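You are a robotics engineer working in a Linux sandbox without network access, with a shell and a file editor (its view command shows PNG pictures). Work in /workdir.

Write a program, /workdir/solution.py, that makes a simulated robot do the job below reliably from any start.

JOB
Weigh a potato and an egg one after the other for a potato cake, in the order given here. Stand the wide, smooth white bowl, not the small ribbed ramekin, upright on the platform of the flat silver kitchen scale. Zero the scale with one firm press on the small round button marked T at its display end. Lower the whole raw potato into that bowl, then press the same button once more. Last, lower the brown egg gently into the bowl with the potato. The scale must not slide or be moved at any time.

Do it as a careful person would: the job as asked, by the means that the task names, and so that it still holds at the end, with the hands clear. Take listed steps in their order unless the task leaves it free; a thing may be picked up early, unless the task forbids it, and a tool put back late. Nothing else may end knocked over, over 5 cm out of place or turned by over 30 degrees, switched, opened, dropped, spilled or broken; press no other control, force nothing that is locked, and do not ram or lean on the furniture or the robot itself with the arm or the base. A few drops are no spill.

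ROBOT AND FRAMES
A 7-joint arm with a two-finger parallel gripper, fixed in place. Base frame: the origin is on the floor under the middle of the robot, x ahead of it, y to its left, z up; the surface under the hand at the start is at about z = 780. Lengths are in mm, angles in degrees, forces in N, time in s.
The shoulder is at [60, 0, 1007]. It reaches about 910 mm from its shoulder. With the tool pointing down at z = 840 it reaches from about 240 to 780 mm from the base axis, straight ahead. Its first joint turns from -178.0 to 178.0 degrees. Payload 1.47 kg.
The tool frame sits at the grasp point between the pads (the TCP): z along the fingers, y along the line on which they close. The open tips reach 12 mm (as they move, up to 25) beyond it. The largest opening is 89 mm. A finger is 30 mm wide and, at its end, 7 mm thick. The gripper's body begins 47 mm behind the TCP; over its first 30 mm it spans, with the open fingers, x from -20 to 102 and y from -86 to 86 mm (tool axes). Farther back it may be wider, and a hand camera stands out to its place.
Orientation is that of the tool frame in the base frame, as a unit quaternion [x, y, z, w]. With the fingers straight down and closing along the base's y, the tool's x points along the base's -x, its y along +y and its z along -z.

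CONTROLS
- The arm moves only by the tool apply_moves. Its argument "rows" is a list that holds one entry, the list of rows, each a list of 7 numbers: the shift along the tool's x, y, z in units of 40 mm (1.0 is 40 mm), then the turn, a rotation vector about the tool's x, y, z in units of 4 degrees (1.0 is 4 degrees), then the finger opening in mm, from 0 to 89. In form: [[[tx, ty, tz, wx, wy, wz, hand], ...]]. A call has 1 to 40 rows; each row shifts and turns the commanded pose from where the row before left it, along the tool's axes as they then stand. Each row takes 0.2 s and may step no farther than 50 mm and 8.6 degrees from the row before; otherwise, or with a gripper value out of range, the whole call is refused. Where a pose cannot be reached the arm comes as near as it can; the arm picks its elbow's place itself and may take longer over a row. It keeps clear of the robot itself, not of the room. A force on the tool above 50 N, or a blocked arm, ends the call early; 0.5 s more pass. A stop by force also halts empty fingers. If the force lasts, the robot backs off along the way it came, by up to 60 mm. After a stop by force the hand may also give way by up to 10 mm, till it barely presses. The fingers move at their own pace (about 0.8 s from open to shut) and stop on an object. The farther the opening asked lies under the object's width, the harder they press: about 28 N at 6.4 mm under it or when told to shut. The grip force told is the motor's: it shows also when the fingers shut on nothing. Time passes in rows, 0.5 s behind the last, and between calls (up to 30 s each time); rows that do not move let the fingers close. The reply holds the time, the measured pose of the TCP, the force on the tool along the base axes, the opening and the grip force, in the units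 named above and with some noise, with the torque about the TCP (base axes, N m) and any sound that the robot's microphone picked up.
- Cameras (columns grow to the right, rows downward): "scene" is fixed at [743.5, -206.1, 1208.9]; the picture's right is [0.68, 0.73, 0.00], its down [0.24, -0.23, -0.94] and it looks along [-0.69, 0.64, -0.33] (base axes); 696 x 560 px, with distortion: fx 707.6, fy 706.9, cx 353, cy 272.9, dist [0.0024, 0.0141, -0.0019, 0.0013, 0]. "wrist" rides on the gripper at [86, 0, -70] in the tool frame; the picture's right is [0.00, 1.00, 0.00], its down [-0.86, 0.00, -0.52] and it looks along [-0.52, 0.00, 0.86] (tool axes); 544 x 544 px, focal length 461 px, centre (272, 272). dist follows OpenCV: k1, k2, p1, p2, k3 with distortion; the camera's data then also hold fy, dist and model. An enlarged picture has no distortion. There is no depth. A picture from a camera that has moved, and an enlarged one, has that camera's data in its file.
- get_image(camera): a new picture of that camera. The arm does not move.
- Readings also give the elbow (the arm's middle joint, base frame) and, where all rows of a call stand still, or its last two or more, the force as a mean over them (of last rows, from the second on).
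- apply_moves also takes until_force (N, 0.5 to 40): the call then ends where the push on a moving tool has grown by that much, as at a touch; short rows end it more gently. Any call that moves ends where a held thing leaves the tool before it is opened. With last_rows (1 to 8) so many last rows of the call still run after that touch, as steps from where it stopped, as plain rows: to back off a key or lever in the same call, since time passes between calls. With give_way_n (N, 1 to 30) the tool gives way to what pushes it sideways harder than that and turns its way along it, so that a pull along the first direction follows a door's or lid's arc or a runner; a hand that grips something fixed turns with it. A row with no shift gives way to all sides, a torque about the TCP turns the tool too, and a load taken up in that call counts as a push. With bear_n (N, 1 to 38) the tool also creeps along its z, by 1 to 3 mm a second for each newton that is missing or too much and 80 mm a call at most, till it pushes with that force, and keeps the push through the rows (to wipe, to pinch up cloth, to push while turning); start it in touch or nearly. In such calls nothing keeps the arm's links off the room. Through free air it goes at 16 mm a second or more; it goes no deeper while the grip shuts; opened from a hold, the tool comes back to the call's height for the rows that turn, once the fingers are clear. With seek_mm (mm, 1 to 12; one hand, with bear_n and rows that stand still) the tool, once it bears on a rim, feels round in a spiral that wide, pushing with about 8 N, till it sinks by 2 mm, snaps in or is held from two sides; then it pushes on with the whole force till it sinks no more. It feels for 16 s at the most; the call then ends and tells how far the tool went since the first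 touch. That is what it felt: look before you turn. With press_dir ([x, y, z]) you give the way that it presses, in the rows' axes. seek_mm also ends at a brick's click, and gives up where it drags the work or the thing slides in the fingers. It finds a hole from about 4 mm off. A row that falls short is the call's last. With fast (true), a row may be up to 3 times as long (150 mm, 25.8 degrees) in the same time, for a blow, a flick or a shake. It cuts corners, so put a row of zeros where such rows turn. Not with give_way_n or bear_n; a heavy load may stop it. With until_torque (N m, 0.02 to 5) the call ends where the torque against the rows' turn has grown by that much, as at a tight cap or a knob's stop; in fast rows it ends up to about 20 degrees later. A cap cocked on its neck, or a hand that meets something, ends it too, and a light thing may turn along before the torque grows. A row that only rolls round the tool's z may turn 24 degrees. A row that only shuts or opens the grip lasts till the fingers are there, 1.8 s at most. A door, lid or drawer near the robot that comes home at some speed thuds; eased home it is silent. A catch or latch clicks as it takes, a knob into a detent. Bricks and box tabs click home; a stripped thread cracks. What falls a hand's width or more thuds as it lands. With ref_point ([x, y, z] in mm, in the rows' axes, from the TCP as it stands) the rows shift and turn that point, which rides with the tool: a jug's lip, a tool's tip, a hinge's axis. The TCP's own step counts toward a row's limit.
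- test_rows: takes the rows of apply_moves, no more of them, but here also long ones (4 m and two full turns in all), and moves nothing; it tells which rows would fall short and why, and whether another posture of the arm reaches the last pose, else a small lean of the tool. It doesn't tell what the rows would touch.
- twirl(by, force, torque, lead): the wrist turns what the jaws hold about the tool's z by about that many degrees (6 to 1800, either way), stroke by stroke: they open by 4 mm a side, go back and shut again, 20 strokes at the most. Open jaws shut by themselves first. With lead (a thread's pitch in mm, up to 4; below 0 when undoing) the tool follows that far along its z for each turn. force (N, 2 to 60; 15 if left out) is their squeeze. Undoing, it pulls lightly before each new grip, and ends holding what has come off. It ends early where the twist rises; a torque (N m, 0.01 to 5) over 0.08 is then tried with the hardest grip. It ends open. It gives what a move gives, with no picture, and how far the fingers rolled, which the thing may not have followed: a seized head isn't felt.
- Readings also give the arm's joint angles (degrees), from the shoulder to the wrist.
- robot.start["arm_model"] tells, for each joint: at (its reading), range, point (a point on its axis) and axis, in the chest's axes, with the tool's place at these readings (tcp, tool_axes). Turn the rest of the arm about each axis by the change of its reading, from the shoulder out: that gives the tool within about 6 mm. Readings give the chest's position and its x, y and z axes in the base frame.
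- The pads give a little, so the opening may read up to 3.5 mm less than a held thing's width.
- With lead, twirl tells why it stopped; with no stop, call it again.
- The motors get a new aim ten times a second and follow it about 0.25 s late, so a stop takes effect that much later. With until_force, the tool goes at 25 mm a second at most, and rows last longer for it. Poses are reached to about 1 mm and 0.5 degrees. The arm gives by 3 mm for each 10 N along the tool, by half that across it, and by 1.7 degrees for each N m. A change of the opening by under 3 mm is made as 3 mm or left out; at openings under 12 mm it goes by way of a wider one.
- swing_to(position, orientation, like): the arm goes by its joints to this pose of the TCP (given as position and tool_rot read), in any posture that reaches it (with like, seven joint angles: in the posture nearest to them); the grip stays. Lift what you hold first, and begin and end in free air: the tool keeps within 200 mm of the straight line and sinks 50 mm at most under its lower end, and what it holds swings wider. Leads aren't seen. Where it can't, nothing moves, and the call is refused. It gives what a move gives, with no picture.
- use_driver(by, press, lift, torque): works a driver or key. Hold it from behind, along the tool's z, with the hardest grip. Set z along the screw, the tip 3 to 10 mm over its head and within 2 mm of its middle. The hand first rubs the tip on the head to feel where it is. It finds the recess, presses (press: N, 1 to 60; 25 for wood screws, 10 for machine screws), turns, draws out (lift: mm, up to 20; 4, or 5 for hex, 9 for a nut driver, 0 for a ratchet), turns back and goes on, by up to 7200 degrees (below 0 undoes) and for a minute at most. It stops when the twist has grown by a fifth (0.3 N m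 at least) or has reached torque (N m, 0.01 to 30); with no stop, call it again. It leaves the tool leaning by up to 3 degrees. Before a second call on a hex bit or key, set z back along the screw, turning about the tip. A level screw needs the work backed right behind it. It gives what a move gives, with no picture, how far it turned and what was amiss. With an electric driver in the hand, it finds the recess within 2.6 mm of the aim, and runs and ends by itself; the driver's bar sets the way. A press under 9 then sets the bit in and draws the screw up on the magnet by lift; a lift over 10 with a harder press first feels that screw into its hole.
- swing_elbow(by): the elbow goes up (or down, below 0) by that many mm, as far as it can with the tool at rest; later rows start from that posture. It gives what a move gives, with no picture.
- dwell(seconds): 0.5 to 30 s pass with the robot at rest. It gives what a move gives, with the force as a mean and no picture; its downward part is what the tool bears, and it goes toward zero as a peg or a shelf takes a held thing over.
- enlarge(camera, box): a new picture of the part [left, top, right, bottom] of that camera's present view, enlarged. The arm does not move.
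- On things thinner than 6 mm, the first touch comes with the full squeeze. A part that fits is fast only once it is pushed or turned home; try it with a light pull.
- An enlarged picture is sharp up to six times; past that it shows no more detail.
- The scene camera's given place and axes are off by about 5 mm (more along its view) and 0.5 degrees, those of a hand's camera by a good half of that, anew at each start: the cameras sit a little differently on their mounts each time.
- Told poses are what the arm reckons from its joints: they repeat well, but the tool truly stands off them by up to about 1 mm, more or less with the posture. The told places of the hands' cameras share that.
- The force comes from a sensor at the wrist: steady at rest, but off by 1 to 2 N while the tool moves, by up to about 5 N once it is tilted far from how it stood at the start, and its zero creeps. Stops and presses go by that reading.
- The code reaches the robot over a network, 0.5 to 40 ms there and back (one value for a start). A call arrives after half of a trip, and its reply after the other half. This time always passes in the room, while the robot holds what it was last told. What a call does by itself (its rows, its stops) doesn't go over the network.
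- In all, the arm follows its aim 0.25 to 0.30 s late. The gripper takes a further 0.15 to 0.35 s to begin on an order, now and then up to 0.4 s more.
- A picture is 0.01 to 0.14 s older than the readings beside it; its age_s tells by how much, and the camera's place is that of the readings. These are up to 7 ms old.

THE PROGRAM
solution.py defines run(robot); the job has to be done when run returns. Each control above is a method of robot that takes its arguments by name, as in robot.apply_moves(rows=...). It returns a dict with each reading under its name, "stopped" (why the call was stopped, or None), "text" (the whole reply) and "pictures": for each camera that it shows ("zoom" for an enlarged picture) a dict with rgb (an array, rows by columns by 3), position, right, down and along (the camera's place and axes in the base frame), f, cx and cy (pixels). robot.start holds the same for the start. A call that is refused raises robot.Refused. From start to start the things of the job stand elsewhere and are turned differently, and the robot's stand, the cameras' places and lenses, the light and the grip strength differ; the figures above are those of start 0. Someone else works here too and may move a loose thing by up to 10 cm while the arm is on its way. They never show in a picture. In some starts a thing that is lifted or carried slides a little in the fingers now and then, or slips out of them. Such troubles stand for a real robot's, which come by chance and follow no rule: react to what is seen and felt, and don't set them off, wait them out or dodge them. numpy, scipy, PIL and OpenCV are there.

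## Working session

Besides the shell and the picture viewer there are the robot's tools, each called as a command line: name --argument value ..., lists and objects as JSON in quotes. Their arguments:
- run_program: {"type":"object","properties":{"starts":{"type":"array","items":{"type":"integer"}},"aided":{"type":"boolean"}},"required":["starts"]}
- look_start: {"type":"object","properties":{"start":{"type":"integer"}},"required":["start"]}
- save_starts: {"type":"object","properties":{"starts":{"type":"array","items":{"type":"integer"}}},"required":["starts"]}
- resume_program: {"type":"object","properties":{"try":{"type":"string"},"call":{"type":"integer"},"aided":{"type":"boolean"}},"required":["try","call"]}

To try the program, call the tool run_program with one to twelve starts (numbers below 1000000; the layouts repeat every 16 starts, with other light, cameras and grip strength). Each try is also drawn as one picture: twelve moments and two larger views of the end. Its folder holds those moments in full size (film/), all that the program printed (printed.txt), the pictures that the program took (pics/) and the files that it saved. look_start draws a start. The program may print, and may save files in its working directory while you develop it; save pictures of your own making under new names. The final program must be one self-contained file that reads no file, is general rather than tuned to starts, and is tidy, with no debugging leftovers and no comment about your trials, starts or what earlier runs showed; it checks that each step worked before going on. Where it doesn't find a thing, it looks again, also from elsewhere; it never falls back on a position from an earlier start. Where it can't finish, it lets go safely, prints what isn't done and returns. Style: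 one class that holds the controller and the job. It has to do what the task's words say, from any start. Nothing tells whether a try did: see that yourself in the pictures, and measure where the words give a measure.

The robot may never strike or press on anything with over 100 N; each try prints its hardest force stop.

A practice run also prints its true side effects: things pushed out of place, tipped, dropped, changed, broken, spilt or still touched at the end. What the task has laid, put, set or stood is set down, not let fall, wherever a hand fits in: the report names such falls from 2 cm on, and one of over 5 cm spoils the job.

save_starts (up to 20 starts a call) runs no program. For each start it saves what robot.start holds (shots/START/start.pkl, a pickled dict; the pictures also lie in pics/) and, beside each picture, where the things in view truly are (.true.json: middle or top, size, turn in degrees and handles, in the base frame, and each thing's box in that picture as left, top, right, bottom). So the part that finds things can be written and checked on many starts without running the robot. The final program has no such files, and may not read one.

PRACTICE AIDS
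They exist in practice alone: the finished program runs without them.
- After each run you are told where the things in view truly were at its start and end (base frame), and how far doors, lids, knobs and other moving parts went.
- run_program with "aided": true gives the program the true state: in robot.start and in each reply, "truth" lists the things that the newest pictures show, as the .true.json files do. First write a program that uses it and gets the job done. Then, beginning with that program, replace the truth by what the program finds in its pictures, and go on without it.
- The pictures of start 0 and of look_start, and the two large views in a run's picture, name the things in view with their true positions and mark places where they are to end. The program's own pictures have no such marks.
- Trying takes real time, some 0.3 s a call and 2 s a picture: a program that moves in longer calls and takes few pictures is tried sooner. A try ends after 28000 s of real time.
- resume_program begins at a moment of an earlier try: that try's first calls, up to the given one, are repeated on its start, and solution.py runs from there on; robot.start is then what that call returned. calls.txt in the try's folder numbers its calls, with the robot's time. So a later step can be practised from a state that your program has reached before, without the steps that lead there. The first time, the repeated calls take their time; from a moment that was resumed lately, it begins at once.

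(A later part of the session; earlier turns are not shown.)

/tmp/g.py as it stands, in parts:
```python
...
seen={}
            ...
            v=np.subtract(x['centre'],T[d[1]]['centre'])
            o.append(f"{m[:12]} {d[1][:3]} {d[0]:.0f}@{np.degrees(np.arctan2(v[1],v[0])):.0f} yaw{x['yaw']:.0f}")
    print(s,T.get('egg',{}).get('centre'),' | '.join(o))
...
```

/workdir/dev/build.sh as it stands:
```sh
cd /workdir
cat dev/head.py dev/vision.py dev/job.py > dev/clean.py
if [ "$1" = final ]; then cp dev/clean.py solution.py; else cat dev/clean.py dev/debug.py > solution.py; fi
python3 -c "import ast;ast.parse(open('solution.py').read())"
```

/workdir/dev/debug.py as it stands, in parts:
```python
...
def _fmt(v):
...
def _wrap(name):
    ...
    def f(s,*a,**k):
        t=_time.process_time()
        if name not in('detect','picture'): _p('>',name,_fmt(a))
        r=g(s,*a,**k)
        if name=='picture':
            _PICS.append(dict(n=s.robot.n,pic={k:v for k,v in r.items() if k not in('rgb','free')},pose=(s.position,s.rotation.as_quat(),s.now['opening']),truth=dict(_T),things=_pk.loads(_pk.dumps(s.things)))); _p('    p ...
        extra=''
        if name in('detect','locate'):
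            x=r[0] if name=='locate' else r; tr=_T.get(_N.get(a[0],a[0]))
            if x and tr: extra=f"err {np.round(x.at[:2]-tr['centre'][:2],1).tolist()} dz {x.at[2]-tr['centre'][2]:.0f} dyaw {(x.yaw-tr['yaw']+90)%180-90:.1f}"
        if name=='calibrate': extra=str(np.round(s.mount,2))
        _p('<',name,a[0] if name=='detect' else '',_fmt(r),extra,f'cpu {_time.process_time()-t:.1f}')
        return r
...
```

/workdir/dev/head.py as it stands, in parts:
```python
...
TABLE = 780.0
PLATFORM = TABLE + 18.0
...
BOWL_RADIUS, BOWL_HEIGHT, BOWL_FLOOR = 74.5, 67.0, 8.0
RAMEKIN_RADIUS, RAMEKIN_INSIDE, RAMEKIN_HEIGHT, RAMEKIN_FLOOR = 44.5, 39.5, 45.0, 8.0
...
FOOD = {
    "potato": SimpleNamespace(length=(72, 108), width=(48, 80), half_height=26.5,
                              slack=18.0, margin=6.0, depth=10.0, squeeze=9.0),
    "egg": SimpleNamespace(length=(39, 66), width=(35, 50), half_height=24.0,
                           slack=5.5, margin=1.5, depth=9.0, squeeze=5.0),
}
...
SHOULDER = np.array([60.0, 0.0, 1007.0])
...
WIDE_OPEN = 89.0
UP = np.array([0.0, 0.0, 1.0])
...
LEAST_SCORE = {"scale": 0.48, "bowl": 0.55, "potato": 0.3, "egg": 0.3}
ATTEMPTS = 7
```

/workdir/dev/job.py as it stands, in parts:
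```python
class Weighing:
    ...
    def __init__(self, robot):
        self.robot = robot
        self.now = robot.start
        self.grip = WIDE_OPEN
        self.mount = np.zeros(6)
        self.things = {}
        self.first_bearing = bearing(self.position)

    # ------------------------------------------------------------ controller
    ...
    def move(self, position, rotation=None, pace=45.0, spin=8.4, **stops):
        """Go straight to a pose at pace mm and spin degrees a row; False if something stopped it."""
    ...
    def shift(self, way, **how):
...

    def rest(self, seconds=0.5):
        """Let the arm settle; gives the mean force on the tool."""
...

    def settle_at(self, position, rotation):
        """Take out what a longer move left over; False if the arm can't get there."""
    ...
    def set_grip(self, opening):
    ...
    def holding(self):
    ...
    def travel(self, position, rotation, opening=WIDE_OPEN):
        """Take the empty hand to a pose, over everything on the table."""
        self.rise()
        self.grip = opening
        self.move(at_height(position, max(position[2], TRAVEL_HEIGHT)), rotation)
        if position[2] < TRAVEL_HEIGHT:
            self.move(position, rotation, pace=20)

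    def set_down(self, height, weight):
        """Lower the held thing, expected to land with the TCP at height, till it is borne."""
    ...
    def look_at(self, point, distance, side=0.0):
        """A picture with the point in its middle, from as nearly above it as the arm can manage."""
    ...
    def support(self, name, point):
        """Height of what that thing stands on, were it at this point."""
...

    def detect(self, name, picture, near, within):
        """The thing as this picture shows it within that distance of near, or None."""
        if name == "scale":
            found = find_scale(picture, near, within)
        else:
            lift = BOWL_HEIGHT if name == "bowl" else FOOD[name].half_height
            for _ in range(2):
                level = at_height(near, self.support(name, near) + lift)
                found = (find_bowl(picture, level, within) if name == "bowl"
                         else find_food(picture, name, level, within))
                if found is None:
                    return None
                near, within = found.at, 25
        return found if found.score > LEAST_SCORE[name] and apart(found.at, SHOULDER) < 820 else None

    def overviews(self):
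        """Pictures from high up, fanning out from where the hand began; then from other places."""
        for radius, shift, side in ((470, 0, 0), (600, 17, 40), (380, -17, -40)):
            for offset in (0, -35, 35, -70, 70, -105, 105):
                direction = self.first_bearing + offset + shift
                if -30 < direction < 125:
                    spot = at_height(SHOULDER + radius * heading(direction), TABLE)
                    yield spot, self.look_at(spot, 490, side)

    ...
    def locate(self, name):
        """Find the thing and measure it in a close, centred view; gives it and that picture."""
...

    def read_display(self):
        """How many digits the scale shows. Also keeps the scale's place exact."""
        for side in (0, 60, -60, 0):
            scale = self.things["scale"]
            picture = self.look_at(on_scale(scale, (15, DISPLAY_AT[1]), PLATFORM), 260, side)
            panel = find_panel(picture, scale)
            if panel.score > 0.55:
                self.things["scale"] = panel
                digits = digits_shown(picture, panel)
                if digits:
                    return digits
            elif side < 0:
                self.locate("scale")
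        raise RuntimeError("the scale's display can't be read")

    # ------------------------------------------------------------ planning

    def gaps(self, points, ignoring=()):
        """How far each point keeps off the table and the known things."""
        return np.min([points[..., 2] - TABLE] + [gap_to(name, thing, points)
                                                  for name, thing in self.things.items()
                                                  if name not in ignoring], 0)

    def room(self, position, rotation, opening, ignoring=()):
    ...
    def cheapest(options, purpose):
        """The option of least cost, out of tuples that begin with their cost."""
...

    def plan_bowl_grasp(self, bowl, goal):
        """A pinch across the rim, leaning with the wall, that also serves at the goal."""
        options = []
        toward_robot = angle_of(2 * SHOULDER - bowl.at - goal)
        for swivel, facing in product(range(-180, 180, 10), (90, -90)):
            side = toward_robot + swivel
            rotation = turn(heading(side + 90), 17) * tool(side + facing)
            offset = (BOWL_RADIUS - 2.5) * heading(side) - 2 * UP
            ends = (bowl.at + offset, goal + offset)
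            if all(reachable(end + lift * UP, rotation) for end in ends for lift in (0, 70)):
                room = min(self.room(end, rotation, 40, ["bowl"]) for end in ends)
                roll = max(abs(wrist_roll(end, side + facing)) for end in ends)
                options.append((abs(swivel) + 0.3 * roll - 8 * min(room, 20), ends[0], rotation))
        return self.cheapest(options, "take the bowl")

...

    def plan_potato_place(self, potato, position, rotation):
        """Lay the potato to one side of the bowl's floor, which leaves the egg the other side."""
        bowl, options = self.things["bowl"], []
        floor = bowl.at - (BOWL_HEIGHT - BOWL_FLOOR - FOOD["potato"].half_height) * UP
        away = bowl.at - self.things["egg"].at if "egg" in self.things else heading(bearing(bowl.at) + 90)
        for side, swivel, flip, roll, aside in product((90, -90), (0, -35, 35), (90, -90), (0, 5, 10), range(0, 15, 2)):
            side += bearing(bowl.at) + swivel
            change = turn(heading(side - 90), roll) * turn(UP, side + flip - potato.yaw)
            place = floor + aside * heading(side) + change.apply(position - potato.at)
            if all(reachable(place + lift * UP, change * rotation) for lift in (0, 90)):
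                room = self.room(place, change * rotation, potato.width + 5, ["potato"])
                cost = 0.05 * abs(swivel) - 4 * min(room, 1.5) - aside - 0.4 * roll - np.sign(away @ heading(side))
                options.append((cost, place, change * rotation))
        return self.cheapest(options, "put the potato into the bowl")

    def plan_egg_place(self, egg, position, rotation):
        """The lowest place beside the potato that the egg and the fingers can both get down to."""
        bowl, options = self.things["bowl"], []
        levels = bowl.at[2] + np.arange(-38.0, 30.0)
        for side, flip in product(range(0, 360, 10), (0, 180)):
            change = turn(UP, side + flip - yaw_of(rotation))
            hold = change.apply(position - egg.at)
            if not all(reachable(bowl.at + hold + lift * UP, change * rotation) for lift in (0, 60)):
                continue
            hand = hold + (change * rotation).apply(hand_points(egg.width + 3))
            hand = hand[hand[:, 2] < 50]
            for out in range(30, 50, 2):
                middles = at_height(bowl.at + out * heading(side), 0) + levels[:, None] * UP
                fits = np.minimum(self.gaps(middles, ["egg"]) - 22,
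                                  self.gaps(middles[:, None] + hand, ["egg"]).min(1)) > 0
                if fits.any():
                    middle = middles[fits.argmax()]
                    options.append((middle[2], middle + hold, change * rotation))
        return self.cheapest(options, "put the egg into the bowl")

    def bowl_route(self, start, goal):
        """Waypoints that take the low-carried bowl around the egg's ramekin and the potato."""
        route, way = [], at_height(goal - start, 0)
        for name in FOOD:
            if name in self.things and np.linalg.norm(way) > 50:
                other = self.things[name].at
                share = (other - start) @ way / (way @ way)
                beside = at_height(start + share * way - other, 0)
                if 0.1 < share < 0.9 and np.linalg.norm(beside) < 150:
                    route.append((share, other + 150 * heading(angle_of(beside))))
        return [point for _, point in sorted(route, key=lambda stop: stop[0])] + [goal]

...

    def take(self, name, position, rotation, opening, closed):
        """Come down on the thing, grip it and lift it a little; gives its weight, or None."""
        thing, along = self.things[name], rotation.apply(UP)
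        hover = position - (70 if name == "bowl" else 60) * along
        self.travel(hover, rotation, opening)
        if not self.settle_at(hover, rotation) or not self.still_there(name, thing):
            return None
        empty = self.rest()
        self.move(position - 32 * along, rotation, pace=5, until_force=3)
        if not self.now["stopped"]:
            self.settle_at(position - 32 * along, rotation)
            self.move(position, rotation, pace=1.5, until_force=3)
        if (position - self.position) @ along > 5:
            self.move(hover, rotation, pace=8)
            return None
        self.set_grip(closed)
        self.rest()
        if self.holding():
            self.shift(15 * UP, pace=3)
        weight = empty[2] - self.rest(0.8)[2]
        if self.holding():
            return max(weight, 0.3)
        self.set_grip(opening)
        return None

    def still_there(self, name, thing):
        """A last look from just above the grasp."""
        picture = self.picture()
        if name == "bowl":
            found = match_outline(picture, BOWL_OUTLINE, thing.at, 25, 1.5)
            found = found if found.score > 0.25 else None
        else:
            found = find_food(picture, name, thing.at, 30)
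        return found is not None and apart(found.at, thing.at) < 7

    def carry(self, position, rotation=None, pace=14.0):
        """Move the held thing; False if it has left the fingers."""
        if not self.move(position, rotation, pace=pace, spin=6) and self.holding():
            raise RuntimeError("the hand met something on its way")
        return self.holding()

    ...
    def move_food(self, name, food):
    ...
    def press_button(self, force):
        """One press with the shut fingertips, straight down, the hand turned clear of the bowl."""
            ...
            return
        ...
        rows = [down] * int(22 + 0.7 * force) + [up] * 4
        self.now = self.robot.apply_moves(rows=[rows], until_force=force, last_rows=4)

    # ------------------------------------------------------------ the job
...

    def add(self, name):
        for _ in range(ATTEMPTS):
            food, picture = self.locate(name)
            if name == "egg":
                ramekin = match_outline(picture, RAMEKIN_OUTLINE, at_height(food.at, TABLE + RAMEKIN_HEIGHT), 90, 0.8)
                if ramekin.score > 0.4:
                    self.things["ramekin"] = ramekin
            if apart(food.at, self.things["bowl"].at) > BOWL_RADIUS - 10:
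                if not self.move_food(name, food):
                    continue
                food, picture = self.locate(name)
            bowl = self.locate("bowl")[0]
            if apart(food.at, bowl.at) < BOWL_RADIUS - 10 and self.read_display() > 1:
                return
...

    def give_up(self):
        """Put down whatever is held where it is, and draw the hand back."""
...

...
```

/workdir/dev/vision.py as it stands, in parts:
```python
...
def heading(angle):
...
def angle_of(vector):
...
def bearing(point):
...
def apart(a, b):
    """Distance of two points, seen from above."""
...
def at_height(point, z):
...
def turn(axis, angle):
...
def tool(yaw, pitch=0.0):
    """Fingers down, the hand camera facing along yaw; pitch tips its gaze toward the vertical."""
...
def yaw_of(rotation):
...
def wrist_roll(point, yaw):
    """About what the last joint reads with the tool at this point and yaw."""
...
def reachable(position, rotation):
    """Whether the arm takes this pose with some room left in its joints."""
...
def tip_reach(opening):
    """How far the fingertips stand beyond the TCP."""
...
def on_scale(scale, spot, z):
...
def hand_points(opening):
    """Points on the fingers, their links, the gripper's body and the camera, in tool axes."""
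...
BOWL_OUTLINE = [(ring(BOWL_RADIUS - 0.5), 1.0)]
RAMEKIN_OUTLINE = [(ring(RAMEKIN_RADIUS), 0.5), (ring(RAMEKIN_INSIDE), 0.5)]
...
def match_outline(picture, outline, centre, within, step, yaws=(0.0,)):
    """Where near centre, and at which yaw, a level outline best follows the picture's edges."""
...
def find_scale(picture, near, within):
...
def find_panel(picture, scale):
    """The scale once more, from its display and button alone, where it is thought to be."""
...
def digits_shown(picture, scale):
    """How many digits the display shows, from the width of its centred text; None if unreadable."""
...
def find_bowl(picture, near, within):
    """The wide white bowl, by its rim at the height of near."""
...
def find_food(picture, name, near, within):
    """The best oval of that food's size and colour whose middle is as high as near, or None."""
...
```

```bash
cd /workdir; sed -i "s/{x\['yaw'\]:.0f}/{x.get('yaw')}/" /tmp/g.py; python3 /tmp/g.py | cut -c1-330
```

```text
0 [417.0, 463.0, 813.0] measuring ju egg 181@-21 yaw-20.0 | tub lid egg 292@-6 yaw-59.0 | small glass  egg 406@-30 yaw-45.0 | butter wrapp egg 408@-30 yawNone | salt caniste egg 304@15 yaw2.0 | butter piece egg 409@-30 yawNone
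1 [488.0, 533.0, 813.0] 
2 [523.0, 498.0, 813.0] measuring ju egg 181@-21 yaw-20.0
3 [487.0, 534.0, 813.0] 
4 [488.0, 463.0, 813.0] measuring ju egg 181@-21 yaw-20.0
5 [452.0, 498.0, 813.0] measuring ju egg 182@-21 yaw-20.0
6 [452.0, 427.0, 813.0] teaspoon pot 120@49 yaw-33.0
7 [523.0, 498.0, 813.0] 
8 [487.0, 463.0, 813.0] 
9 [487.0, 463.0, 813.0] 
10 [488.0, 392.0, 813.0] teaspoon pot 127@46 yaw-33.0
11 [523.0, 427.0, 813.0] measuring ju egg 181@-21 yaw-20.0
12 [452.0, 498.0, 813.0] measuring ju egg 182@-21 yaw-20.0 | small glass  ser 278@29 yaw-45.0 | tub lid egg 293@-6 yaw-59.0 | butter wrapp ser 312@12 yawNone
13 [487.0, 463.0, 813.0] 
14 [452.0, 427.0, 813.0] 
15 [523.0, 427.0, 813.0] 
measuring jug {'centre': [622.0, 433.0, 833.0], 'size': [167.0, 117.0, 105.0], 'yaw': -20.0, 'tilt': 0, 'foot_top_z': [780.0, 885.0]}
tub lid {'centre': [743.0, 468.0, 832.0], 'size': [96.0, 110.0, 10.0], 'yaw': -59.0, 'tilt': 0, 'foot_top_z': [826.0, 837.0]}
small glass bowl {'centre': [744.0, 364.0, 801.0], 'size': [87.0, 87.0, 42.0], 'yaw': -45.0, 'tilt': 0, 'foot_top_z': [780.0, 822.0]}
butter wrapper {'centre': [806.0, 296.0, 811.0], 'corners': [[812.0, 319.0, 810.0], [784.0, 303.0, 810.0], [801.0, 274.0, 811.0], [829.0, 290.0, 811.0]], 'top_z': 812.0, 'own_corners': [[784.0, 303.0, 810.0], [801.0, 274.0, 811.0], [829.0, 290.0, 811.0], [812.0, 319.0, 810.0]], 'lies_open': 1.0}
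salt canister {'centre': [710.0, 544.0, 848.0], 'size': [85.0, 85.0, 136.0], 'yaw': 2.0, 'tilt': 0, 'foot_top_z': [780.0, 916.0]}
butter piece {'centre': [772.0, 260.0, 798.0], 'corners': [[778.0, 281.0, 794.0], [751.0, 265.0, 793.0], [766.0, 239.0, 793.0], [793.0, 255.0, 794.0]], 'top_z': 811.0}
teaspoon {'centre': [226.0, 651.0, 787.0], 'size': [140.0, 29.0, 14.0], 'yaw': -33.0, 'tilt': 0, 'foot_top_z': [780.0, 794.0], 'handles': [[210.0, 661.0, 787.0]]}
```

```bash
cd /workdir; python3 - <<'E'
j=open('dev/job.py').read()
def rep(a,b,new):
    global j
    i=j.index(a); k=j.index(b,i)
    j=j[:i]+new+j[k:]
j=j.replace("""        self.things = {}
""","""        self.things = {}
        self.snags = []
""",1)
j=j.replace("""            self.move(position, rotation, pace=20)

    def set_down""","""            self.move(position, rotation, pace=5, until_force=4)

    def set_down""")
rep("    def detect(","    def overviews",'''    def detect(self, name, picture, near, within):
        """The thing as this picture shows it within that distance of near, or None."""
        if name == "scale":
            found = find_scale(picture, near, within)
        else:
            lift = BOWL_HEIGHT if name == "bowl" else FOOD[name].half_height
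            for _ in range(2):
                level = at_height(near, self.support(name, near) + lift)
                found = (find_bowl(picture, level, within) if name == "bowl"
                         else find_food(picture, name, level, within))
                if found is None:
                    return None
                near, within = found.at, 25
                if name == "egg":
                    self.note_ramekin(picture, near)
        return found if found.score > LEAST_SCORE[name] and apart(found.at, SHOULDER) < 820 else None

    def note_ramekin(self, picture, near):
        ramekin = match_outline(picture, RAMEKIN_OUTLINE, at_height(near, TABLE + RAMEKIN_HEIGHT), 90, 0.8)
        if ramekin.score > 0.45:
            self.things["ramekin"] = ramekin

''')
rep("    def read_display(","    # ------------------------------------------------------------ planning",'''    def read_display(self):
        """How many digits the scale shows. Also keeps the scale's place exact."""
        for number, aim in enumerate(((15, -86), (-50, -120), (70, -130), (0, -40), (15, -150), (15, -86))):
            scale = self.things["scale"]
            picture = self.look_at(on_scale(scale, aim, PLATFORM), 260)
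            panel = find_panel(picture, scale)
            if panel.score > 0.55:
                self.things["scale"] = panel
                digits = digits_shown(picture, panel)
                if digits:
                    return digits
            elif number == 2:
                self.locate("scale")
        raise RuntimeError("the scale's display can't be read")

''')
rep("    def plan_bowl_grasp(","    def plan_potato_place",'''    def snagged(self, thing, rotation):
        """How often the hand was stopped on its way down to the thing, turned about like this."""
        return sum(apart(thing.at, at) < 10 and (rotation * earlier.inv()).magnitude() < np.radians(60)
                   for at, earlier in self.snags)

    def plan_bowl_grasp(self, bowl, goal):
        """A pinch across the rim, leaning with the wall, that also serves at the goal."""
        options = []
        toward_robot = angle_of(2 * SHOULDER - bowl.at - goal)
        for swivel, facing in product(range(-180, 180, 10), (90, -90)):
            side = toward_robot + swivel
            rotation = turn(heading(side + 90), 17) * tool(side + facing)
            offset = (BOWL_RADIUS - 2.5) * heading(side) - 2 * UP
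            ends = (bowl.at + offset, goal + offset)
            if all(reachable(end + lift * UP, rotation) for end in ends for lift in (0, 70)):
                room = min(self.room(end, rotation, 40, ["bowl"]) for end in ends)
                roll = max(abs(wrist_roll(end, side + facing)) for end in ends)
                cost = abs(swivel) + 0.3 * roll - 8 * min(room, 20) + 100 * self.snagged(bowl, rotation)
                options.append((cost, ends[0], rotation))
        return self.cheapest(options, "take the bowl")

    def plan_food_grasp(self, name, food):
        """A grasp across the food's narrow side, as central as the things around it allow.

        The camera side of the hand is kept toward the scale, over ground that is known.
        """
        kind, options = FOOD[name], []
        nudges = np.array(list(product(np.arange(-13, 13.1, 1.0), (-1, 0, 1), (-4, -2, 0))), float)
        inward = heading(angle_of(self.things["scale"].at - food.at))
        for swivel, flip, lean in product(range(-42, 43, 6), (0, 180), (0, 12, 24)):
            width = np.hypot(food.width * np.cos(np.radians(swivel)), food.length * np.sin(np.radians(swivel)))
            opening = min(width + kind.slack, WIDE_OPEN)
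            rotation = turn(heading(bearing(food.at) - 90), lean) * tool(food.yaw + swivel + flip)
            middle = food.at + rotation.apply([0, 0, kind.depth - tip_reach(width)])
            if opening < width + 5 or not all(reachable(middle + lift * UP, rotation) for lift in (0, 110)):
                continue
            places = middle + rotation.apply(nudges)
            hand = rotation.apply(np.concatenate([hand_points(opening), hand_points(width)]))
            room = self.gaps(places[:, None] + hand, [name]).min(1)
            cost = (np.abs(nudges) @ [0.5, 2.5, 0.6] - 5 * np.minimum(room, kind.margin)
                    + 0.2 * abs(swivel) + 0.2 * lean - rotation.apply([1, 0, 0]) @ inward
                    + 8 * self.snagged(food, rotation))
            options.append((cost.min(), places[cost.argmin()], rotation, opening, width))
        return self.cheapest(options, f"take the {name}")

''')
rep("    def plan_egg_place(","    def bowl_route",'''    def plan_egg_place(self, egg, position, rotation):
        """The lowest place beside the potato that the egg and the fingers can both get down to."""
        bowl, options = self.things["bowl"], []
        levels = bowl.at[2] + np.arange(-38.0, 30.0)
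        for side, flip, tip in product(range(0, 360, 15), (0, 180), (0, 12, 24)):
            change = turn(heading(side + 90), tip) * turn(UP, side + flip - yaw_of(rotation))
            hold = change.apply(position - egg.at)
            if not all(reachable(bowl.at + hold + lift * UP, change * rotation) for lift in (0, 60)):
                continue
            hand = hold + (change * rotation).apply(hand_points(egg.width + 3))
            hand = hand[hand[:, 2] < 55]
            for out in range(30, 50, 3):
                middles = at_height(bowl.at + out * heading(side), 0) + levels[:, None] * UP
                fits = np.minimum(self.gaps(middles, ["egg"]) - 22,
                                  self.gaps(middles[:, None] + hand, ["egg"]).min(1)) > 0
                if fits.any():
                    middle = middles[fits.argmax()]
                    options.append((middle[2] + 0.1 * tip, middle + hold, change * rotation))
        return self.cheapest(options, "put the egg into the bowl")

''')
rep("    def take(","    def carry(",'''    def take(self, name, position, rotation, opening, closed):
        """Come down on the thing, grip it and lift it a little; gives its weight, or None.

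        Where it is tight, the fingers go down on the roomier side and then slide across.
        """
        thing, along = self.things[name], rotation.apply(UP)
        entry = max((position + rotation.apply([aside, 0, 0]) for aside in (0, -4, 4)),
                    key=lambda place: min(self.room(place, rotation, opening, [name]), 4))
        hover = entry - (34 if name == "bowl" else 46) * along
        self.travel(hover, rotation, opening)
        if not self.now["stopped"] and self.settle_at(hover, rotation):
            if not self.still_there(name, thing):
                return None
            empty = self.rest()
            self.move(entry, rotation, pace=1.5, until_force=3)
            self.rest()
        if (entry - self.position) @ along > 5:
            self.snags.append((thing.at, rotation))
            self.shift(-30 * along, pace=8)
            return None
        if np.any(entry != position):
            self.move(position, rotation, pace=1)
        self.set_grip(closed)
        self.rest()
        if self.holding():
            self.shift(15 * UP, pace=3)
        weight = empty[2] - self.rest(0.8)[2]
        if self.holding():
            return max(weight, 0.3)
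        self.set_grip(opening)
        return None

    def still_there(self, name, thing):
        """A last look from just above the grasp."""
        picture = self.picture()
        if name == "bowl":
            found = match_outline(picture, BOWL_OUTLINE, thing.at, 25, 1.0)
            found = found if found.score > 0.12 else None
        else:
            found = find_food(picture, name, thing.at, 30)
        self.seen = found
        return found is not None and apart(found.at, thing.at) < 7

''')
j=j.replace('''        self.now = self.robot.apply_moves(rows=[rows], until_force=force, last_rows=4)
''','''        self.now = self.robot.apply_moves(rows=[rows], until_force=force, last_rows=4)
''')
rep("    def add(","    def give_up",'''    def add(self, name):
        for _ in range(ATTEMPTS):
            food, _ = self.locate(name)
            if apart(food.at, self.things["bowl"].at) > BOWL_RADIUS - 10:
                if not self.move_food(name, food):
                    continue
                food, _ = self.locate(name)
            bowl, _ = self.locate("bowl")
            if apart(food.at, bowl.at) < BOWL_RADIUS - 10 and self.read_display() > 1:
                return
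        raise RuntimeError(f"the {name} isn't in the bowl")

''')
open('dev/job.py','w').write(j)
h=open('dev/head.py').read()
h=h.replace("slack=5.5, margin=1.5, depth=9.0, squeeze=5.0","slack=5.5, margin=0.3, depth=10.0, squeeze=4.5")
open('dev/head.py','w').write(h)
d=open('dev/debug.py').read()
d=d.replace("        if name=='calibrate'","""        if name=='still_there' and s.seen: extra=_fmt(s.seen)+f" off {np.round(s.seen.at-a[1].at,1).tolist()}"
        if name=='locate' and 'ramekin' in s.things and a[0]=='egg': extra+=' RAM '+_fmt(s.things['ramekin'])+str(_T.get('ramekin',{}).get('centre'))
        if name=='calibrate'""")
open('dev/debug.py','w').write(d)
E
bash dev/build.sh
```

```text
(no output)
```

run_program --starts '[0,2,4]' --aided true

```text
start 0: the program ran to its end; ended at 371 s after 245 calls; force stops 0; side effects: none; picture: runs/007_start0/film.png
truly, at the start (base frame, mm): serving dish middle [327.0, 224.0, 814.0], turned -107.0 degrees; kitchen scale pan top [203.0, 487.0, 798.0], turned -45.0 degrees; kitchen scale tare button middle [169.0, 374.0, 799.0], slid to -0.0 (shut 0.0, open 2.0); potato middle [33.0, 634.0, 806.0], turned -158.0 degrees; egg middle [417.0, 463.0, 813.0], turned -53.0 degrees; kitchen scale middle [191.0, 474.0, 789.0], turned -45.0 degrees; measuring jug middle [586.0, 398.0, 833.0], turned -20.0 degrees; ramekin middle [403.0, 474.0, 803.0], turned -45.0 degrees; tub lid middle [707.0, 433.0, 832.0], turned -59.0 degrees; small glass bowl middle [709.0, 329.0, 801.0], turned -45.0 degrees; butter wrapper middle [771.0, 261.0, 811.0], its own corners [[748.0, 268.0, 810.0], [765.0, 238.0, 811.0], [794.0, 255.0, 811.0], [777.0, 284.0, 810.0]], 100% lying open; salt canister middle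 [710.0, 544.0, 848.0], turned 2.0 degrees; small glass bowl middle [770.0, 263.0, 801.0], turned -45.0 degrees; butter piece middle [772.0, 260.0, 798.0]
truly, at the end (base frame, mm): serving dish middle [204.0, 490.0, 832.0], turned -106.0 degrees; kitchen scale tare button middle [169.0, 374.0, 799.0], slid to -0.0 (shut 0.0, open 2.0); potato middle [194.0, 492.0, 833.0], turned -101.0 degrees; egg middle [245.0, 480.0, 853.0], turned -33.0 degrees; kitchen scale middle [191.0, 474.0, 789.0], turned -45.0 degrees; ramekin middle [403.0, 473.0, 803.0], turned -44.0 degrees; teaspoon middle [155.0, 721.0, 787.0], turned -33.0 degrees
truly, parts that move: kitchen scale tare button slides from 0 (shut) to 2 (open) mm: -0 at the start, -0 to -0 on the way, -0 at the end
Done: the potato and the egg are weighed and lie in the bowl on the scale.

start 2: the program ran to its end; ended at 373 s after 217 calls; force stops 0; side effects: none; picture: runs/007_start2/film.png
truly, at the start (base frame, mm): serving dish middle [483.0, 237.0, 814.0], turned 36.0 degrees; kitchen scale pan top [310.0, 522.0, 798.0], turned -45.0 degrees; kitchen scale tare button middle [275.0, 409.0, 799.0], slid to -0.0 (shut 0.0, open 2.0); potato middle [153.0, 595.0, 806.0], turned -49.0 degrees; egg middle [523.0, 498.0, 813.0], turned -53.0 degrees; kitchen scale middle [297.0, 509.0, 789.0], turned -45.0 degrees; ramekin middle [509.0, 509.0, 803.0], turned -45.0 degrees; measuring jug middle [692.0, 433.0, 833.0], turned -20.0 degrees
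truly, at the end (base frame, mm): serving dish middle [311.0, 525.0, 832.0], turned 36.0 degrees; potato middle [305.0, 527.0, 832.0], turned 71.0 degrees; egg middle [523.0, 498.0, 813.0], turned -53.0 degrees; kitchen scale middle [297.0, 509.0, 789.0], turned -45.0 degrees; ramekin middle [509.0, 509.0, 803.0], turned -45.0 degrees; measuring jug middle [692.0, 433.0, 833.0], turned -20.0 degrees; glass pot lid middle [642.0, 690.0, 809.0], turned -45.0 degrees; tub lid middle [814.0, 468.0, 832.0], turned -59.0 degrees; cream cheese tub middle [814.0, 468.0, 806.0], turned -59.0 degrees
truly, parts that move: kitchen scale tare button slides from 0 (shut) to 2 (open) mm: -0 at the start, -0 to -0 on the way, -0 at the end
Stopped: the egg isn't in the bowl. Not done: lower the egg into the bowl.

start 4: the program ran to its end; ended at 426 s after 278 calls; force stops 0; side effects: none; picture: runs/007_start4/film.png
truly, at the start (base frame, mm): serving dish middle [528.0, 201.0, 814.0], turned -160.0 degrees; kitchen scale pan top [178.0, 542.0, 798.0], turned -53.0 degrees; kitchen scale tare button middle [128.0, 436.0, 799.0], slid to -0.0 (shut 0.0, open 2.0); potato middle [54.0, 632.0, 806.0], turned -137.0 degrees; egg middle [488.0, 463.0, 813.0], turned -53.0 degrees; kitchen scale middle [164.0, 532.0, 789.0], turned -53.0 degrees; ramekin middle [474.0, 474.0, 803.0], turned -45.0 degrees; measuring jug middle [657.0, 397.0, 833.0], turned -20.0 degrees
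truly, at the end (base frame, mm): serving dish middle [184.0, 549.0, 832.0], turned -159.0 degrees; kitchen scale tare button middle [128.0, 436.0, 799.0], slid to -0.0 (shut 0.0, open 2.0); potato middle [175.0, 550.0, 833.0], turned -101.0 degrees; egg middle [226.0, 538.0, 854.0], turned -40.0 degrees; kitchen scale middle [164.0, 532.0, 789.0], turned -53.0 degrees
truly, parts that move: kitchen scale tare button slides from 0 (shut) to 2 (open) mm: -0 at the start, -0 to -0 on the way, -0 at the end; salt spout flap turns from 0 (shut) to 55 (open) degrees: -0 at the start, -0 to -0 on the way, -0 at the end
Stopped: the egg is nowhere to be seen. Not done: lower the egg into the bowl.
```

```bash
cd /workdir; for s in 0 2 4; do echo ==== $s; grep -v '^    #\|^    pic\|^> ' runs/007_start$s/log.txt | grep -v '^< detect\|TRUE serv' | cut -c1-250 | awk '/plan_bowl/{p=1} p' | head -90; done
```

```text
==== 0
< plan_bowl_grasp  ([338.6, 154.3, 845.0], R(yaw -170 z [-0.05, 0.29, -0.96]))  cpu 0.0
< still_there  True {at=[325.0, 222.4, 847.0] yaw=0.00 score=0.36} off [-0.9, -2.7, 0.0] cpu 0.0
< take  3.55  cpu 0.1
< set_down  True  cpu 0.0
< let_go  None  cpu 0.0
< move_bowl  None  cpu 0.2
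< locate  ({at=[190.9, 472.8, 798.0] yaw=314.25 score=0.83}, <pic>) err [-0.1, -1.2] dz 9 dyaw -0.8 cpu 0.2
< locate  ({at=[203.1, 490.0, 865.0] yaw=0.00 score=0.94}, <pic>) err [0.1, -1.0] dz 33 dyaw -73.0 cpu 0.0
< read_display  3  cpu 0.1
< press_button  None  cpu 0.1
< read_display  1  cpu 0.1
< locate  ({at=[30.8, 632.3, 806.5] yaw=-164.68 length=96.64 width=70.42 score=0.67}, <pic>) err [-2.2, -1.7] dz 0 dyaw -6.7 cpu 0.8
< plan_food_grasp  ([30.8, 632.3, 814.2], R(yaw -165 z [0.0, 0.0, -1.0]), 88.42, 70.42)  cpu 2.2
< plan_potato_place  ([194.8, 492.4, 840.0], R(yaw 254 z [-0.17, 0.05, -0.98]))  cpu 0.1
< still_there  True {at=[26.6, 631.6, 806.5] yaw=-166.28 length=103.70 width=68.78 score=0.74} off [-4.2, -0.6, 0.0] cpu 0.6
      TRUE potato [33.0, 635.0, 806.0] -159.0 0
      TRUE potato [33.0, 635.0, 821.0] -159.0 0
< take  1.91  cpu 0.6
      TRUE potato [33.0, 635.0, 915.0] -158.0 0
      TRUE potato [193.0, 495.0, 914.0] -100.0 10
      TRUE potato [193.0, 496.0, 915.0] -100.0 10
      TRUE potato [193.0, 497.0, 857.0] -100.0 10
      TRUE potato [193.0, 496.0, 858.0] -100.0 10
      TRUE potato [194.0, 496.0, 837.0] -100.0 10
      TRUE potato [193.0, 495.0, 837.0] -100.0 10
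      TRUE potato [193.0, 495.0, 836.0] -100.0 10
      TRUE potato [193.0, 496.0, 836.0] -100.0 10
      TRUE potato [193.0, 495.0, 836.0] -100.0 10
      TRUE potato [192.0, 494.0, 835.0] -100.0 10
      TRUE potato [192.0, 495.0, 835.0] -100.0 10
      TRUE potato [193.0, 494.0, 835.0] -100.0 10
      TRUE potato [192.0, 494.0, 835.0] -100.0 10
      TRUE potato [193.0, 494.0, 835.0] -100.0 10
      TRUE potato [193.0, 494.0, 834.0] -100.0 10
      TRUE potato [192.0, 493.0, 834.0] -100.0 10
      TRUE potato [193.0, 493.0, 834.0] -100.0 10
< set_down  True  cpu 0.1
      TRUE potato [194.0, 493.0, 834.0] -101.0 13
< let_go  None  cpu 0.0
< move_food  True  cpu 3.1
< locate  ({at=[192.0, 490.1, 832.5] yaw=73.86 length=96.53 width=67.99 score=0.64}, <pic>) err [-2.0, -2.9] dz -2 dyaw -5.1 cpu 0.7
< locate  ({at=[203.1, 489.9, 865.0] yaw=0.00 score=0.93}, <pic>) err [0.1, -1.1] dz 33 dyaw -73.0 cpu 0.0
< read_display  3  cpu 0.1
< press_button  None  cpu 0.1
< read_display  1  cpu 0.1
< locate  ({at=[415.2, 462.3, 812.0] yaw=138.85 length=48.38 width=41.53 score=0.45}, <pic>) err [-1.8, -0.7] dz -1 dyaw 11.8 RAM {at=[402.3, 473.0, 825.0] yaw=0.00 score=0.83}[403.0, 474.0, 803.0] cpu 0.6
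< plan_food_grasp  ([405.4, 470.9, 824.8], R(yaw 319 z [0.0, 0.0, -1.0]), 47.03, 41.53)  cpu 2.5
< plan_egg_place  ([237.3, 480.8, 865.9], R(yaw 345 z [-0.39, 0.11, -0.91]))  cpu 2.8
< still_there  True {at=[420.5, 458.5, 812.0] yaw=140.54 length=56.60 width=41.71 score=0.29} off [5.3, -3.8, 0.0] cpu 0.4
      TRUE egg [417.0, 462.0, 813.0] -53.0 38
      TRUE ramekin [403.0, 473.0, 803.0] -44.0 0
      TRUE egg [416.0, 462.0, 813.0] -52.0 38
      TRUE egg [416.0, 461.0, 828.0] -52.0 38
< take  0.41  cpu 0.4
      TRUE egg [416.0, 462.0, 913.0] -52.0 39
      TRUE egg [245.0, 479.0, 908.0] -33.0 63
      TRUE egg [245.0, 479.0, 907.0] -33.0 63
      TRUE egg [246.0, 478.0, 874.0] -33.0 63
      TRUE egg [246.0, 478.0, 875.0] -33.0 63
      TRUE potato [194.0, 492.0, 833.0] -100.0 13
      TRUE egg [246.0, 478.0, 859.0] -33.0 62
      TRUE egg [246.0, 478.0, 860.0] -33.0 62
      TRUE egg [246.0, 478.0, 859.0] -33.0 62
      TRUE egg [246.0, 478.0, 858.0] -33.0 62
      TRUE potato [194.0, 492.0, 833.0] -100.0 12
      TRUE egg [246.0, 479.0, 857.0] -33.0 62
      TRUE egg [245.0, 479.0, 856.0] -33.0 62
      TRUE egg [245.0, 479.0, 855.0] -32.0 62
      TRUE egg [244.0, 480.0, 856.0] -33.0 62
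      TRUE egg [244.0, 480.0, 854.0] -33.0 62
      TRUE egg [244.0, 480.0, 855.0] -33.0 62
      TRUE potato [195.0, 492.0, 834.0] -100.0 13
      TRUE egg [245.0, 480.0, 854.0] -33.0 62
      TRUE potato [194.0, 492.0, 833.0] -100.0 13
      TRUE potato [194.0, 492.0, 834.0] -100.0 13
      TRUE egg [245.0, 479.0, 854.0] -32.0 62
      TRUE potato [194.0, 492.0, 834.0] -101.0 14
      TRUE potato [194.0, 492.0, 833.0] -101.0 12
      TRUE egg [245.0, 479.0, 853.0] -33.0 62
      TRUE egg [245.0, 479.0, 854.0] -33.0 62
      TRUE egg [245.0, 480.0, 853.0] -33.0 62
< set_down  True  cpu 0.1
< let_go  None  cpu 0.0
< move_food  True  cpu 5.9
< locate  ({at=[243.5, 479.0, 830.0] yaw=164.62 length=59.56 width=45.52 score=0.40}, <pic>) err [-1.5, -1.0] dz -23 dyaw 17.6 RAM {at=[402.3, 473.0, 825.0] yaw=0.00 score=0.83}[403.0, 473.0, 803.0] cpu 0.6
< locate  ({at=[204.1, 489.4, 865.0] yaw=0.00 score=0.92}, <pic>) err [0.1, -0.6] dz 33 dyaw -74.0 cpu 0.0
< read_display  2  cpu 0.1
END ((bowl, {at=[204.1, 489.4, 865.0] yaw=0.00 score=0.92}), (ramekin, {at=[402.3, 473.0, 825.0] yaw=0.00 score=0.83}), (egg, {at=[243.5, 479.0, 830.0] yaw=164.62 length=59.56 width=45.52 score=0.40}), (scale, {at=[190.8, 473.1, 798.0] yaw=314.75 sco
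==== 2
< plan_bowl_grasp  ([435.8, 183.8, 845.0], R(yaw -221 z [0.19, 0.22, -0.96]))  cpu 0.0
< still_there  True {at=[481.5, 236.0, 847.0] yaw=0.00 score=0.33} off [-1.9, -1.8, 0.0] cpu 0.0
< take  3.18  cpu 0.1
< set_down  True  cpu 0.0
< let_go  None  cpu 0.0
< move_bowl  None  cpu 0.2
< locate  ({at=[296.5, 509.1, 798.0] yaw=315.00 score=0.88}, <pic>) err [-0.5, 0.1] dz 9 dyaw 0.0 cpu 0.2
< locate  ({at=[312.3, 525.0, 865.0] yaw=0.00 score=0.91}, <pic>) err [1.3, -1.0] dz 33 dyaw -36.0 cpu 0.0
< read_display  3  cpu 0.1
< press_button  None  cpu 0.1
< read_display  1  cpu 0.1
< locate  ({at=[154.2, 593.3, 806.5] yaw=123.67 length=96.96 width=70.09 score=0.66}, <pic>) err [1.2, -1.7] dz 0 dyaw -7.3 cpu 1.9
< plan_food_grasp  ([154.2, 593.3, 814.3], R(yaw 124 z [0.0, 0.0, -1.0]), 88.09, 70.09)  cpu 1.6
< plan_potato_place  ([304.5, 528.7, 840.1], R(yaw 244 z [-0.16, 0.08, -0.98]))  cpu 0.1
< still_there  True {at=[152.6, 595.9, 806.5] yaw=122.71 length=96.79 width=70.13 score=0.70} off [-1.6, 2.6, 0.0] cpu 0.6
      TRUE potato [152.0, 594.0, 806.0] -50.0 1
      TRUE potato [152.0, 594.0, 821.0] -50.0 1
< take  1.58  cpu 0.7
      TRUE potato [152.0, 594.0, 915.0] -50.0 1
      TRUE potato [304.0, 527.0, 913.0] 70.0 11
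      TRUE potato [305.0, 527.0, 912.0] 70.0 11
      TRUE potato [304.0, 528.0, 914.0] 70.0 11
      TRUE potato [304.0, 526.0, 858.0] 71.0 11
      TRUE potato [305.0, 526.0, 834.0] 71.0 11
      TRUE potato [305.0, 526.0, 835.0] 71.0 11
      TRUE potato [305.0, 526.0, 834.0] 71.0 11
      TRUE potato [305.0, 526.0, 833.0] 71.0 11
< set_down  True  cpu 0.0
      TRUE potato [305.0, 527.0, 832.0] 71.0 10
< let_go  None  cpu 0.0
< move_food  True  cpu 2.5
< locate  ({at=[303.7, 528.5, 832.5] yaw=64.49 length=96.55 width=68.22 score=0.57}, <pic>) err [-1.3, 1.5] dz 0 dyaw -6.5 cpu 0.8
< locate  ({at=[310.7, 526.8, 865.0] yaw=0.00 score=0.90}, <pic>) err [-0.3, 1.8] dz 33 dyaw -36.0 cpu 0.0
< read_display  2  cpu 0.1
< press_button  None  cpu 0.1
< read_display  1  cpu 0.1
< locate  ({at=[521.4, 498.4, 812.0] yaw=136.33 length=48.87 width=42.10 score=0.55}, <pic>) err [-1.6, 0.4] dz -1 dyaw 9.3 RAM {at=[508.3, 510.9, 825.0] yaw=0.00 score=0.82}[509.0, 509.0, 803.0] cpu 0.6
< plan_food_grasp  ([512.0, 507.4, 824.7], R(yaw 316 z [0.0, 0.0, -1.0]), 47.60, 42.10)  cpu 1.9
< plan_egg_place  ([337.8, 499.7, 870.9], R(yaw 315 z [-0.29, 0.29, -0.91]))  cpu 2.0
< still_there  False {at=[526.7, 492.6, 812.0] yaw=130.09 length=62.57 width=43.55 score=0.34} off [5.3, -5.8, 0.0] cpu 0.3
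< take  None  cpu 0.3
< move_food  False  cpu 4.2
< locate  ({at=[521.6, 498.3, 812.0] yaw=136.68 length=48.30 width=42.08 score=0.58}, <pic>) err [-1.4, 0.3] dz -1 dyaw 9.7 RAM {at=[507.8, 510.5, 825.0] yaw=0.00 score=0.81}[509.0, 509.0, 803.0] cpu 0.5
< plan_food_grasp  ([512.2, 507.2, 824.7], R(yaw 317 z [0.0, 0.0, -1.0]), 47.58, 42.08)  cpu 1.7
< plan_egg_place  ([337.8, 499.7, 870.9], R(yaw 315 z [-0.29, 0.29, -0.91]))  cpu 1.9
< still_there  False {at=[526.9, 492.4, 812.0] yaw=130.21 length=62.64 width=43.53 score=0.34} off [5.3, -5.9, 0.0] cpu 0.3
< take  None  cpu 0.3
< move_food  False  cpu 3.9
< locate  ({at=[521.5, 498.5, 812.0] yaw=136.24 length=48.26 width=41.85 score=0.58}, <pic>) err [-1.5, 0.5] dz -1 dyaw 9.2 RAM {at=[507.4, 510.4, 825.0] yaw=0.00 score=0.82}[509.0, 509.0, 803.0] cpu 0.5
< plan_food_grasp  ([511.5, 506.7, 824.7], R(yaw 316 z [0.0, 0.0, -1.0]), 47.35, 41.85)  cpu 1.7
< plan_egg_place  ([337.1, 499.0, 870.9], R(yaw 315 z [-0.29, 0.29, -0.91]))  cpu 1.8
< still_there  False {at=[526.8, 492.3, 812.0] yaw=129.10 length=63.03 width=43.81 score=0.35} off [5.2, -6.2, 0.0] cpu 0.3
< take  None  cpu 0.3
< move_food  False  cpu 3.8
< locate  ({at=[521.4, 498.7, 812.0] yaw=136.96 length=48.25 width=42.14 score=0.57}, <pic>) err [-1.6, 0.7] dz -1 dyaw 10.0 RAM {at=[507.3, 510.6, 825.0] yaw=0.00 score=0.82}[509.0, 509.0, 803.0] cpu 0.7
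< plan_food_grasp  ([511.2, 506.9, 824.7], R(yaw 317 z [0.0, 0.0, -1.0]), 47.64, 42.14)  cpu 2.3
< plan_egg_place  ([337.1, 499.0, 870.9], R(yaw 315 z [-0.29, 0.29, -0.91]))  cpu 2.6
< still_there  False {at=[526.7, 492.2, 812.0] yaw=129.91 length=62.79 width=43.63 score=0.34} off [5.3, -6.5, 0.0] cpu 0.3
< take  None  cpu 0.4
< move_food  False  cpu 5.3
< locate  ({at=[521.5, 498.4, 812.0] yaw=136.51 length=48.10 width=41.86 score=0.56}, <pic>) err [-1.5, 0.4] dz -1 dyaw 9.5 RAM {at=[507.4, 510.4, 825.0] yaw=0.00 score=0.83}[509.0, 509.0, 803.0] cpu 0.7
< plan_food_grasp  ([511.3, 506.6, 824.7], R(yaw 317 z [0.0, 0.0, -1.0]), 47.36, 41.86)  cpu 2.2
< plan_egg_place  ([337.1, 499.0, 870.9], R(yaw 315 z [-0.29, 0.29, -0.91]))  cpu 2.6
< still_there  False {at=[526.7, 492.0, 812.0] yaw=129.60 length=62.91 width=43.58 score=0.33} off [5.3, -6.4, 0.0] cpu 0.3
< take  None  cpu 0.3
< move_food  False  cpu 5.1
< locate  ({at=[521.4, 498.4, 812.0] yaw=136.82 length=48.36 width=42.10 score=0.58}, <pic>) err [-1.6, 0.4] dz -1 dyaw 9.8 RAM {at=[508.5, 510.8, 825.0] yaw=0.00 score=0.81}[509.0, 509.0, 803.0] cpu 0.7
< plan_food_grasp  ([511.9, 507.3, 824.7], R(yaw 317 z [0.0, 0.0, -1.0]), 47.60, 42.10)  cpu 2.3
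< plan_egg_place  ([337.8, 499.7, 870.9], R(yaw 315 z [-0.29, 0.29, -0.91]))  cpu 2.4
< still_there  False {at=[526.6, 492.1, 812.0] yaw=128.20 length=62.81 width=43.97 score=0.33} off [5.2, -6.3, 0.0] cpu 0.3
< take  None  cpu 0.3
< move_food  False  cpu 5.0
< locate  ({at=[521.5, 498.6, 812.0] yaw=137.05 length=48.68 width=42.30 score=0.57}, <pic>) err [-1.5, 0.6] dz -1 dyaw 10.1 RAM {at=[507.3, 510.6, 825.0] yaw=0.00 score=0.83}[509.0, 509.0, 803.0] cpu 0.6
< plan_food_grasp  ([511.3, 506.7, 824.7], R(yaw 317 z [0.0, 0.0, -1.0]), 47.80, 42.30)  cpu 2.1
< plan_egg_place  ([337.1, 499.0, 870.9], R(yaw 315 z [-0.29, 0.29, -0.91]))  cpu 2.3
< still_there  False {at=[526.6, 492.3, 812.0] yaw=129.48 length=62.81 width=43.80 score=0.33} off [5.1, -6.3, 0.0] cpu 0.3
< take  None  cpu 0.4
< move_food  False  cpu 4.7
< give_up  None  cpu 0.0
END ((scale, {at=[296.7, 509.4, 798.0] yaw=315.00 score=0.89}), (bowl, {at=[310.7, 526.8, 865.0] yaw=0.00 score=0.90}), (ramekin, {at=[507.3, 510.6, 825.0] yaw=0.00 score=0.83}), (egg, {at=[521.5, 498.6, 812.0] yaw=137.05 length=48.68 width=42.30 sco
==== 4
< plan_bowl_grasp  ([483.1, 144.9, 845.0], R(yaw -218 z [0.18, 0.23, -0.96]))  cpu 0.0
      TRUE small glass bowl [779.0, 328.0, 801.0] -45.0 0
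      TRUE small glass bowl [841.0, 263.0, 801.0] -45.0 0
      TRUE small glass bowl [779.0, 328.0, 801.0] -45.0 0
      TRUE small glass bowl [841.0, 263.0, 801.0] -45.0 0
      TRUE small glass bowl [779.0, 328.0, 801.0] -45.0 0
      TRUE small glass bowl [841.0, 263.0, 801.0] -45.0 0
      TRUE small glass bowl [779.0, 328.0, 801.0] -45.0 0
      TRUE small glass bowl [841.0, 263.0, 801.0] -45.0 0
      TRUE small glass bowl [779.0, 328.0, 801.0] -45.0 0
      TRUE small glass bowl [841.0, 263.0, 801.0] -45.0 0
      TRUE small glass bowl [779.0, 328.0, 801.0] -45.0 0
      TRUE small glass bowl [841.0, 263.0, 801.0] -45.0 0
      TRUE small glass bowl [779.0, 328.0, 801.0] -45.0 0
      TRUE small glass bowl [841.0, 263.0, 801.0] -45.0 0
      TRUE small glass bowl [779.0, 328.0, 801.0] -45.0 0
      TRUE small glass bowl [841.0, 263.0, 801.0] -45.0 0
      TRUE small glass bowl [779.0, 328.0, 801.0] -45.0 0
      TRUE small glass bowl [841.0, 263.0, 801.0] -45.0 0
< still_there  True {at=[526.7, 203.0, 847.0] yaw=0.00 score=0.36} off [-1.0, 1.6, 0.0] cpu 0.0
      TRUE small glass bowl [779.0, 328.0, 801.0] -45.0 0
      TRUE small glass bowl [841.0, 263.0, 801.0] -45.0 0
      TRUE small glass bowl [779.0, 328.0, 801.0] -45.0 0
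      TRUE small glass bowl [841.0, 263.0, 801.0] -45.0 0
      TRUE small glass bowl [848.0, 386.0, 801.0] -45.0 0
      TRUE small glass bowl [779.0, 328.0, 801.0] -45.0 0
      TRUE small glass bowl [841.0, 263.0, 801.0] -45.0 0
      TRUE small glass bowl [848.0, 386.0, 801.0] -45.0 0
      TRUE small glass bowl [779.0, 328.0, 801.0] -45.0 0
      TRUE small glass bowl [841.0, 263.0, 801.0] -45.0 0
      TRUE small glass bowl [848.0, 386.0, 801.0] -45.0 0
      TRUE small glass bowl [779.0, 328.0, 801.0] -45.0 0
      TRUE small glass bowl [841.0, 263.0, 801.0] -45.0 0
      TRUE small glass bowl [848.0, 386.0, 801.0] -45.0 0
      TRUE small glass bowl [779.0, 328.0, 801.0] -45.0 0
      TRUE small glass bowl [841.0, 263.0, 801.0] -45.0 0
      TRUE small glass bowl [848.0, 386.0, 801.0] -45.0 0
      TRUE small glass bowl [779.0, 328.0, 801.0] -45.0 0
      TRUE small glass bowl [841.0, 263.0, 801.0] -45.0 0
      TRUE small glass bowl [848.0, 386.0, 801.0] -45.0 0
< take  3.30  cpu 0.1
      TRUE small glass bowl [779.0, 328.0, 801.0] -45.0 0
      TRUE small glass bowl [841.0, 263.0, 801.0] -45.0 0
      TRUE small glass bowl [848.0, 386.0, 801.0] -45.0 0
< set_down  True  cpu 0.0
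< let_go  None  cpu 0.0
< move_bowl  None  cpu 0.2
< locate  ({at=[165.1, 530.5, 798.0] yaw=306.00 score=0.81}, <pic>) err [1.1, -1.5] dz 9 dyaw -1.0 cpu 0.2
< locate  ({at=[185.5, 548.5, 865.0] yaw=0.00 score=0.93}, <pic>) err [1.5, -0.5] dz 33 dyaw -21.0 cpu 0.0
< read_display  3  cpu 0.1
< press_button  None  cpu 0.1
< read_display  1  cpu 0.2
< locate  ({at=[53.1, 630.1, 806.5] yaw=-143.85 length=97.00 width=70.43 score=0.67}, <pic>) err [-0.9, -1.9] dz 0 dyaw -6.8 cpu 0.8
< plan_food_grasp  ([53.1, 630.1, 814.0], R(yaw -150 z [0.0, 0.0, -1.0]), 88.77, 70.77)  cpu 1.7
< plan_potato_place  ([179.0, 550.0, 839.9], R(yaw 251 z [-0.17, 0.04, -0.98]))  cpu 0.1
< still_there  True {at=[49.3, 629.3, 806.5] yaw=-146.38 length=103.94 width=67.41 score=0.22} off [-3.8, -0.8, 0.0] cpu 0.5
      TRUE potato [53.0, 633.0, 806.0] -142.0 1
      TRUE potato [53.0, 633.0, 822.0] -142.0 1
      TRUE potato [53.0, 633.0, 821.0] -142.0 1
< take  1.75  cpu 0.6
      TRUE potato [53.0, 632.0, 913.0] -142.0 1
      TRUE potato [175.0, 552.0, 914.0] -101.0 9
      TRUE potato [176.0, 552.0, 914.0] -101.0 9
      TRUE potato [176.0, 552.0, 857.0] -101.0 9
      TRUE potato [175.0, 552.0, 834.0] -101.0 9
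      TRUE potato [175.0, 551.0, 834.0] -101.0 9
      TRUE potato [174.0, 551.0, 833.0] -101.0 9
< set_down  True  cpu 0.0
      TRUE potato [174.0, 550.0, 833.0] -101.0 9
< let_go  None  cpu 0.0
< move_food  True  cpu 2.4
< locate  ({at=[174.0, 548.2, 832.5] yaw=72.34 length=96.69 width=68.60 score=0.60}, <pic>) err [0.0, -1.8] dz -0 dyaw -6.7 cpu 0.8
< locate  ({at=[185.4, 548.9, 865.0] yaw=0.00 score=0.91}, <pic>) err [1.4, -0.1] dz 33 dyaw -21.0 cpu 0.0
< read_display  3  cpu 0.1
< press_button  None  cpu 0.1
< read_display  1  cpu 0.1
      TRUE small glass bowl [779.0, 328.0, 801.0] -45.0 0
      TRUE small glass bowl [848.0, 386.0, 801.0] -45.0 0
      TRUE small glass bowl [779.0, 328.0, 801.0] -45.0 0
      TRUE small glass bowl [848.0, 386.0, 801.0] -45.0 0
      TRUE small glass bowl [779.0, 328.0, 801.0] -45.0 0
      TRUE small glass bowl [848.0, 386.0, 801.0] -45.0 0
< locate  ({at=[486.9, 462.4, 812.0] yaw=137.28 length=48.42 width=41.54 score=0.44}, <pic>) err [-1.1, -0.6] dz -1 dyaw 10.3 RAM {at=[474.0, 475.0, 825.0] yaw=0.00 score=0.82}[474.0, 474.0, 803.0] cpu 0.5
< plan_food_grasp  ([477.3, 471.2, 824.8], R(yaw 317 z [0.0, 0.0, -1.0]), 47.04, 41.54)  cpu 1.8
< plan_egg_place  ([219.5, 539.7, 865.9], R(yaw 345 z [-0.39, 0.11, -0.91]))  cpu 2.3
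      TRUE small glass bowl [779.0, 328.0, 801.0] -45.0 0
      TRUE small glass bowl [848.0, 386.0, 801.0] -45.0 0
      TRUE small glass bowl [779.0, 328.0, 801.0] -45.0 0
      TRUE small glass bowl [848.0, 386.0, 801.0] -45.0 0
      TRUE small glass bowl [779.0, 328.0, 801.0] -45.0 0
```

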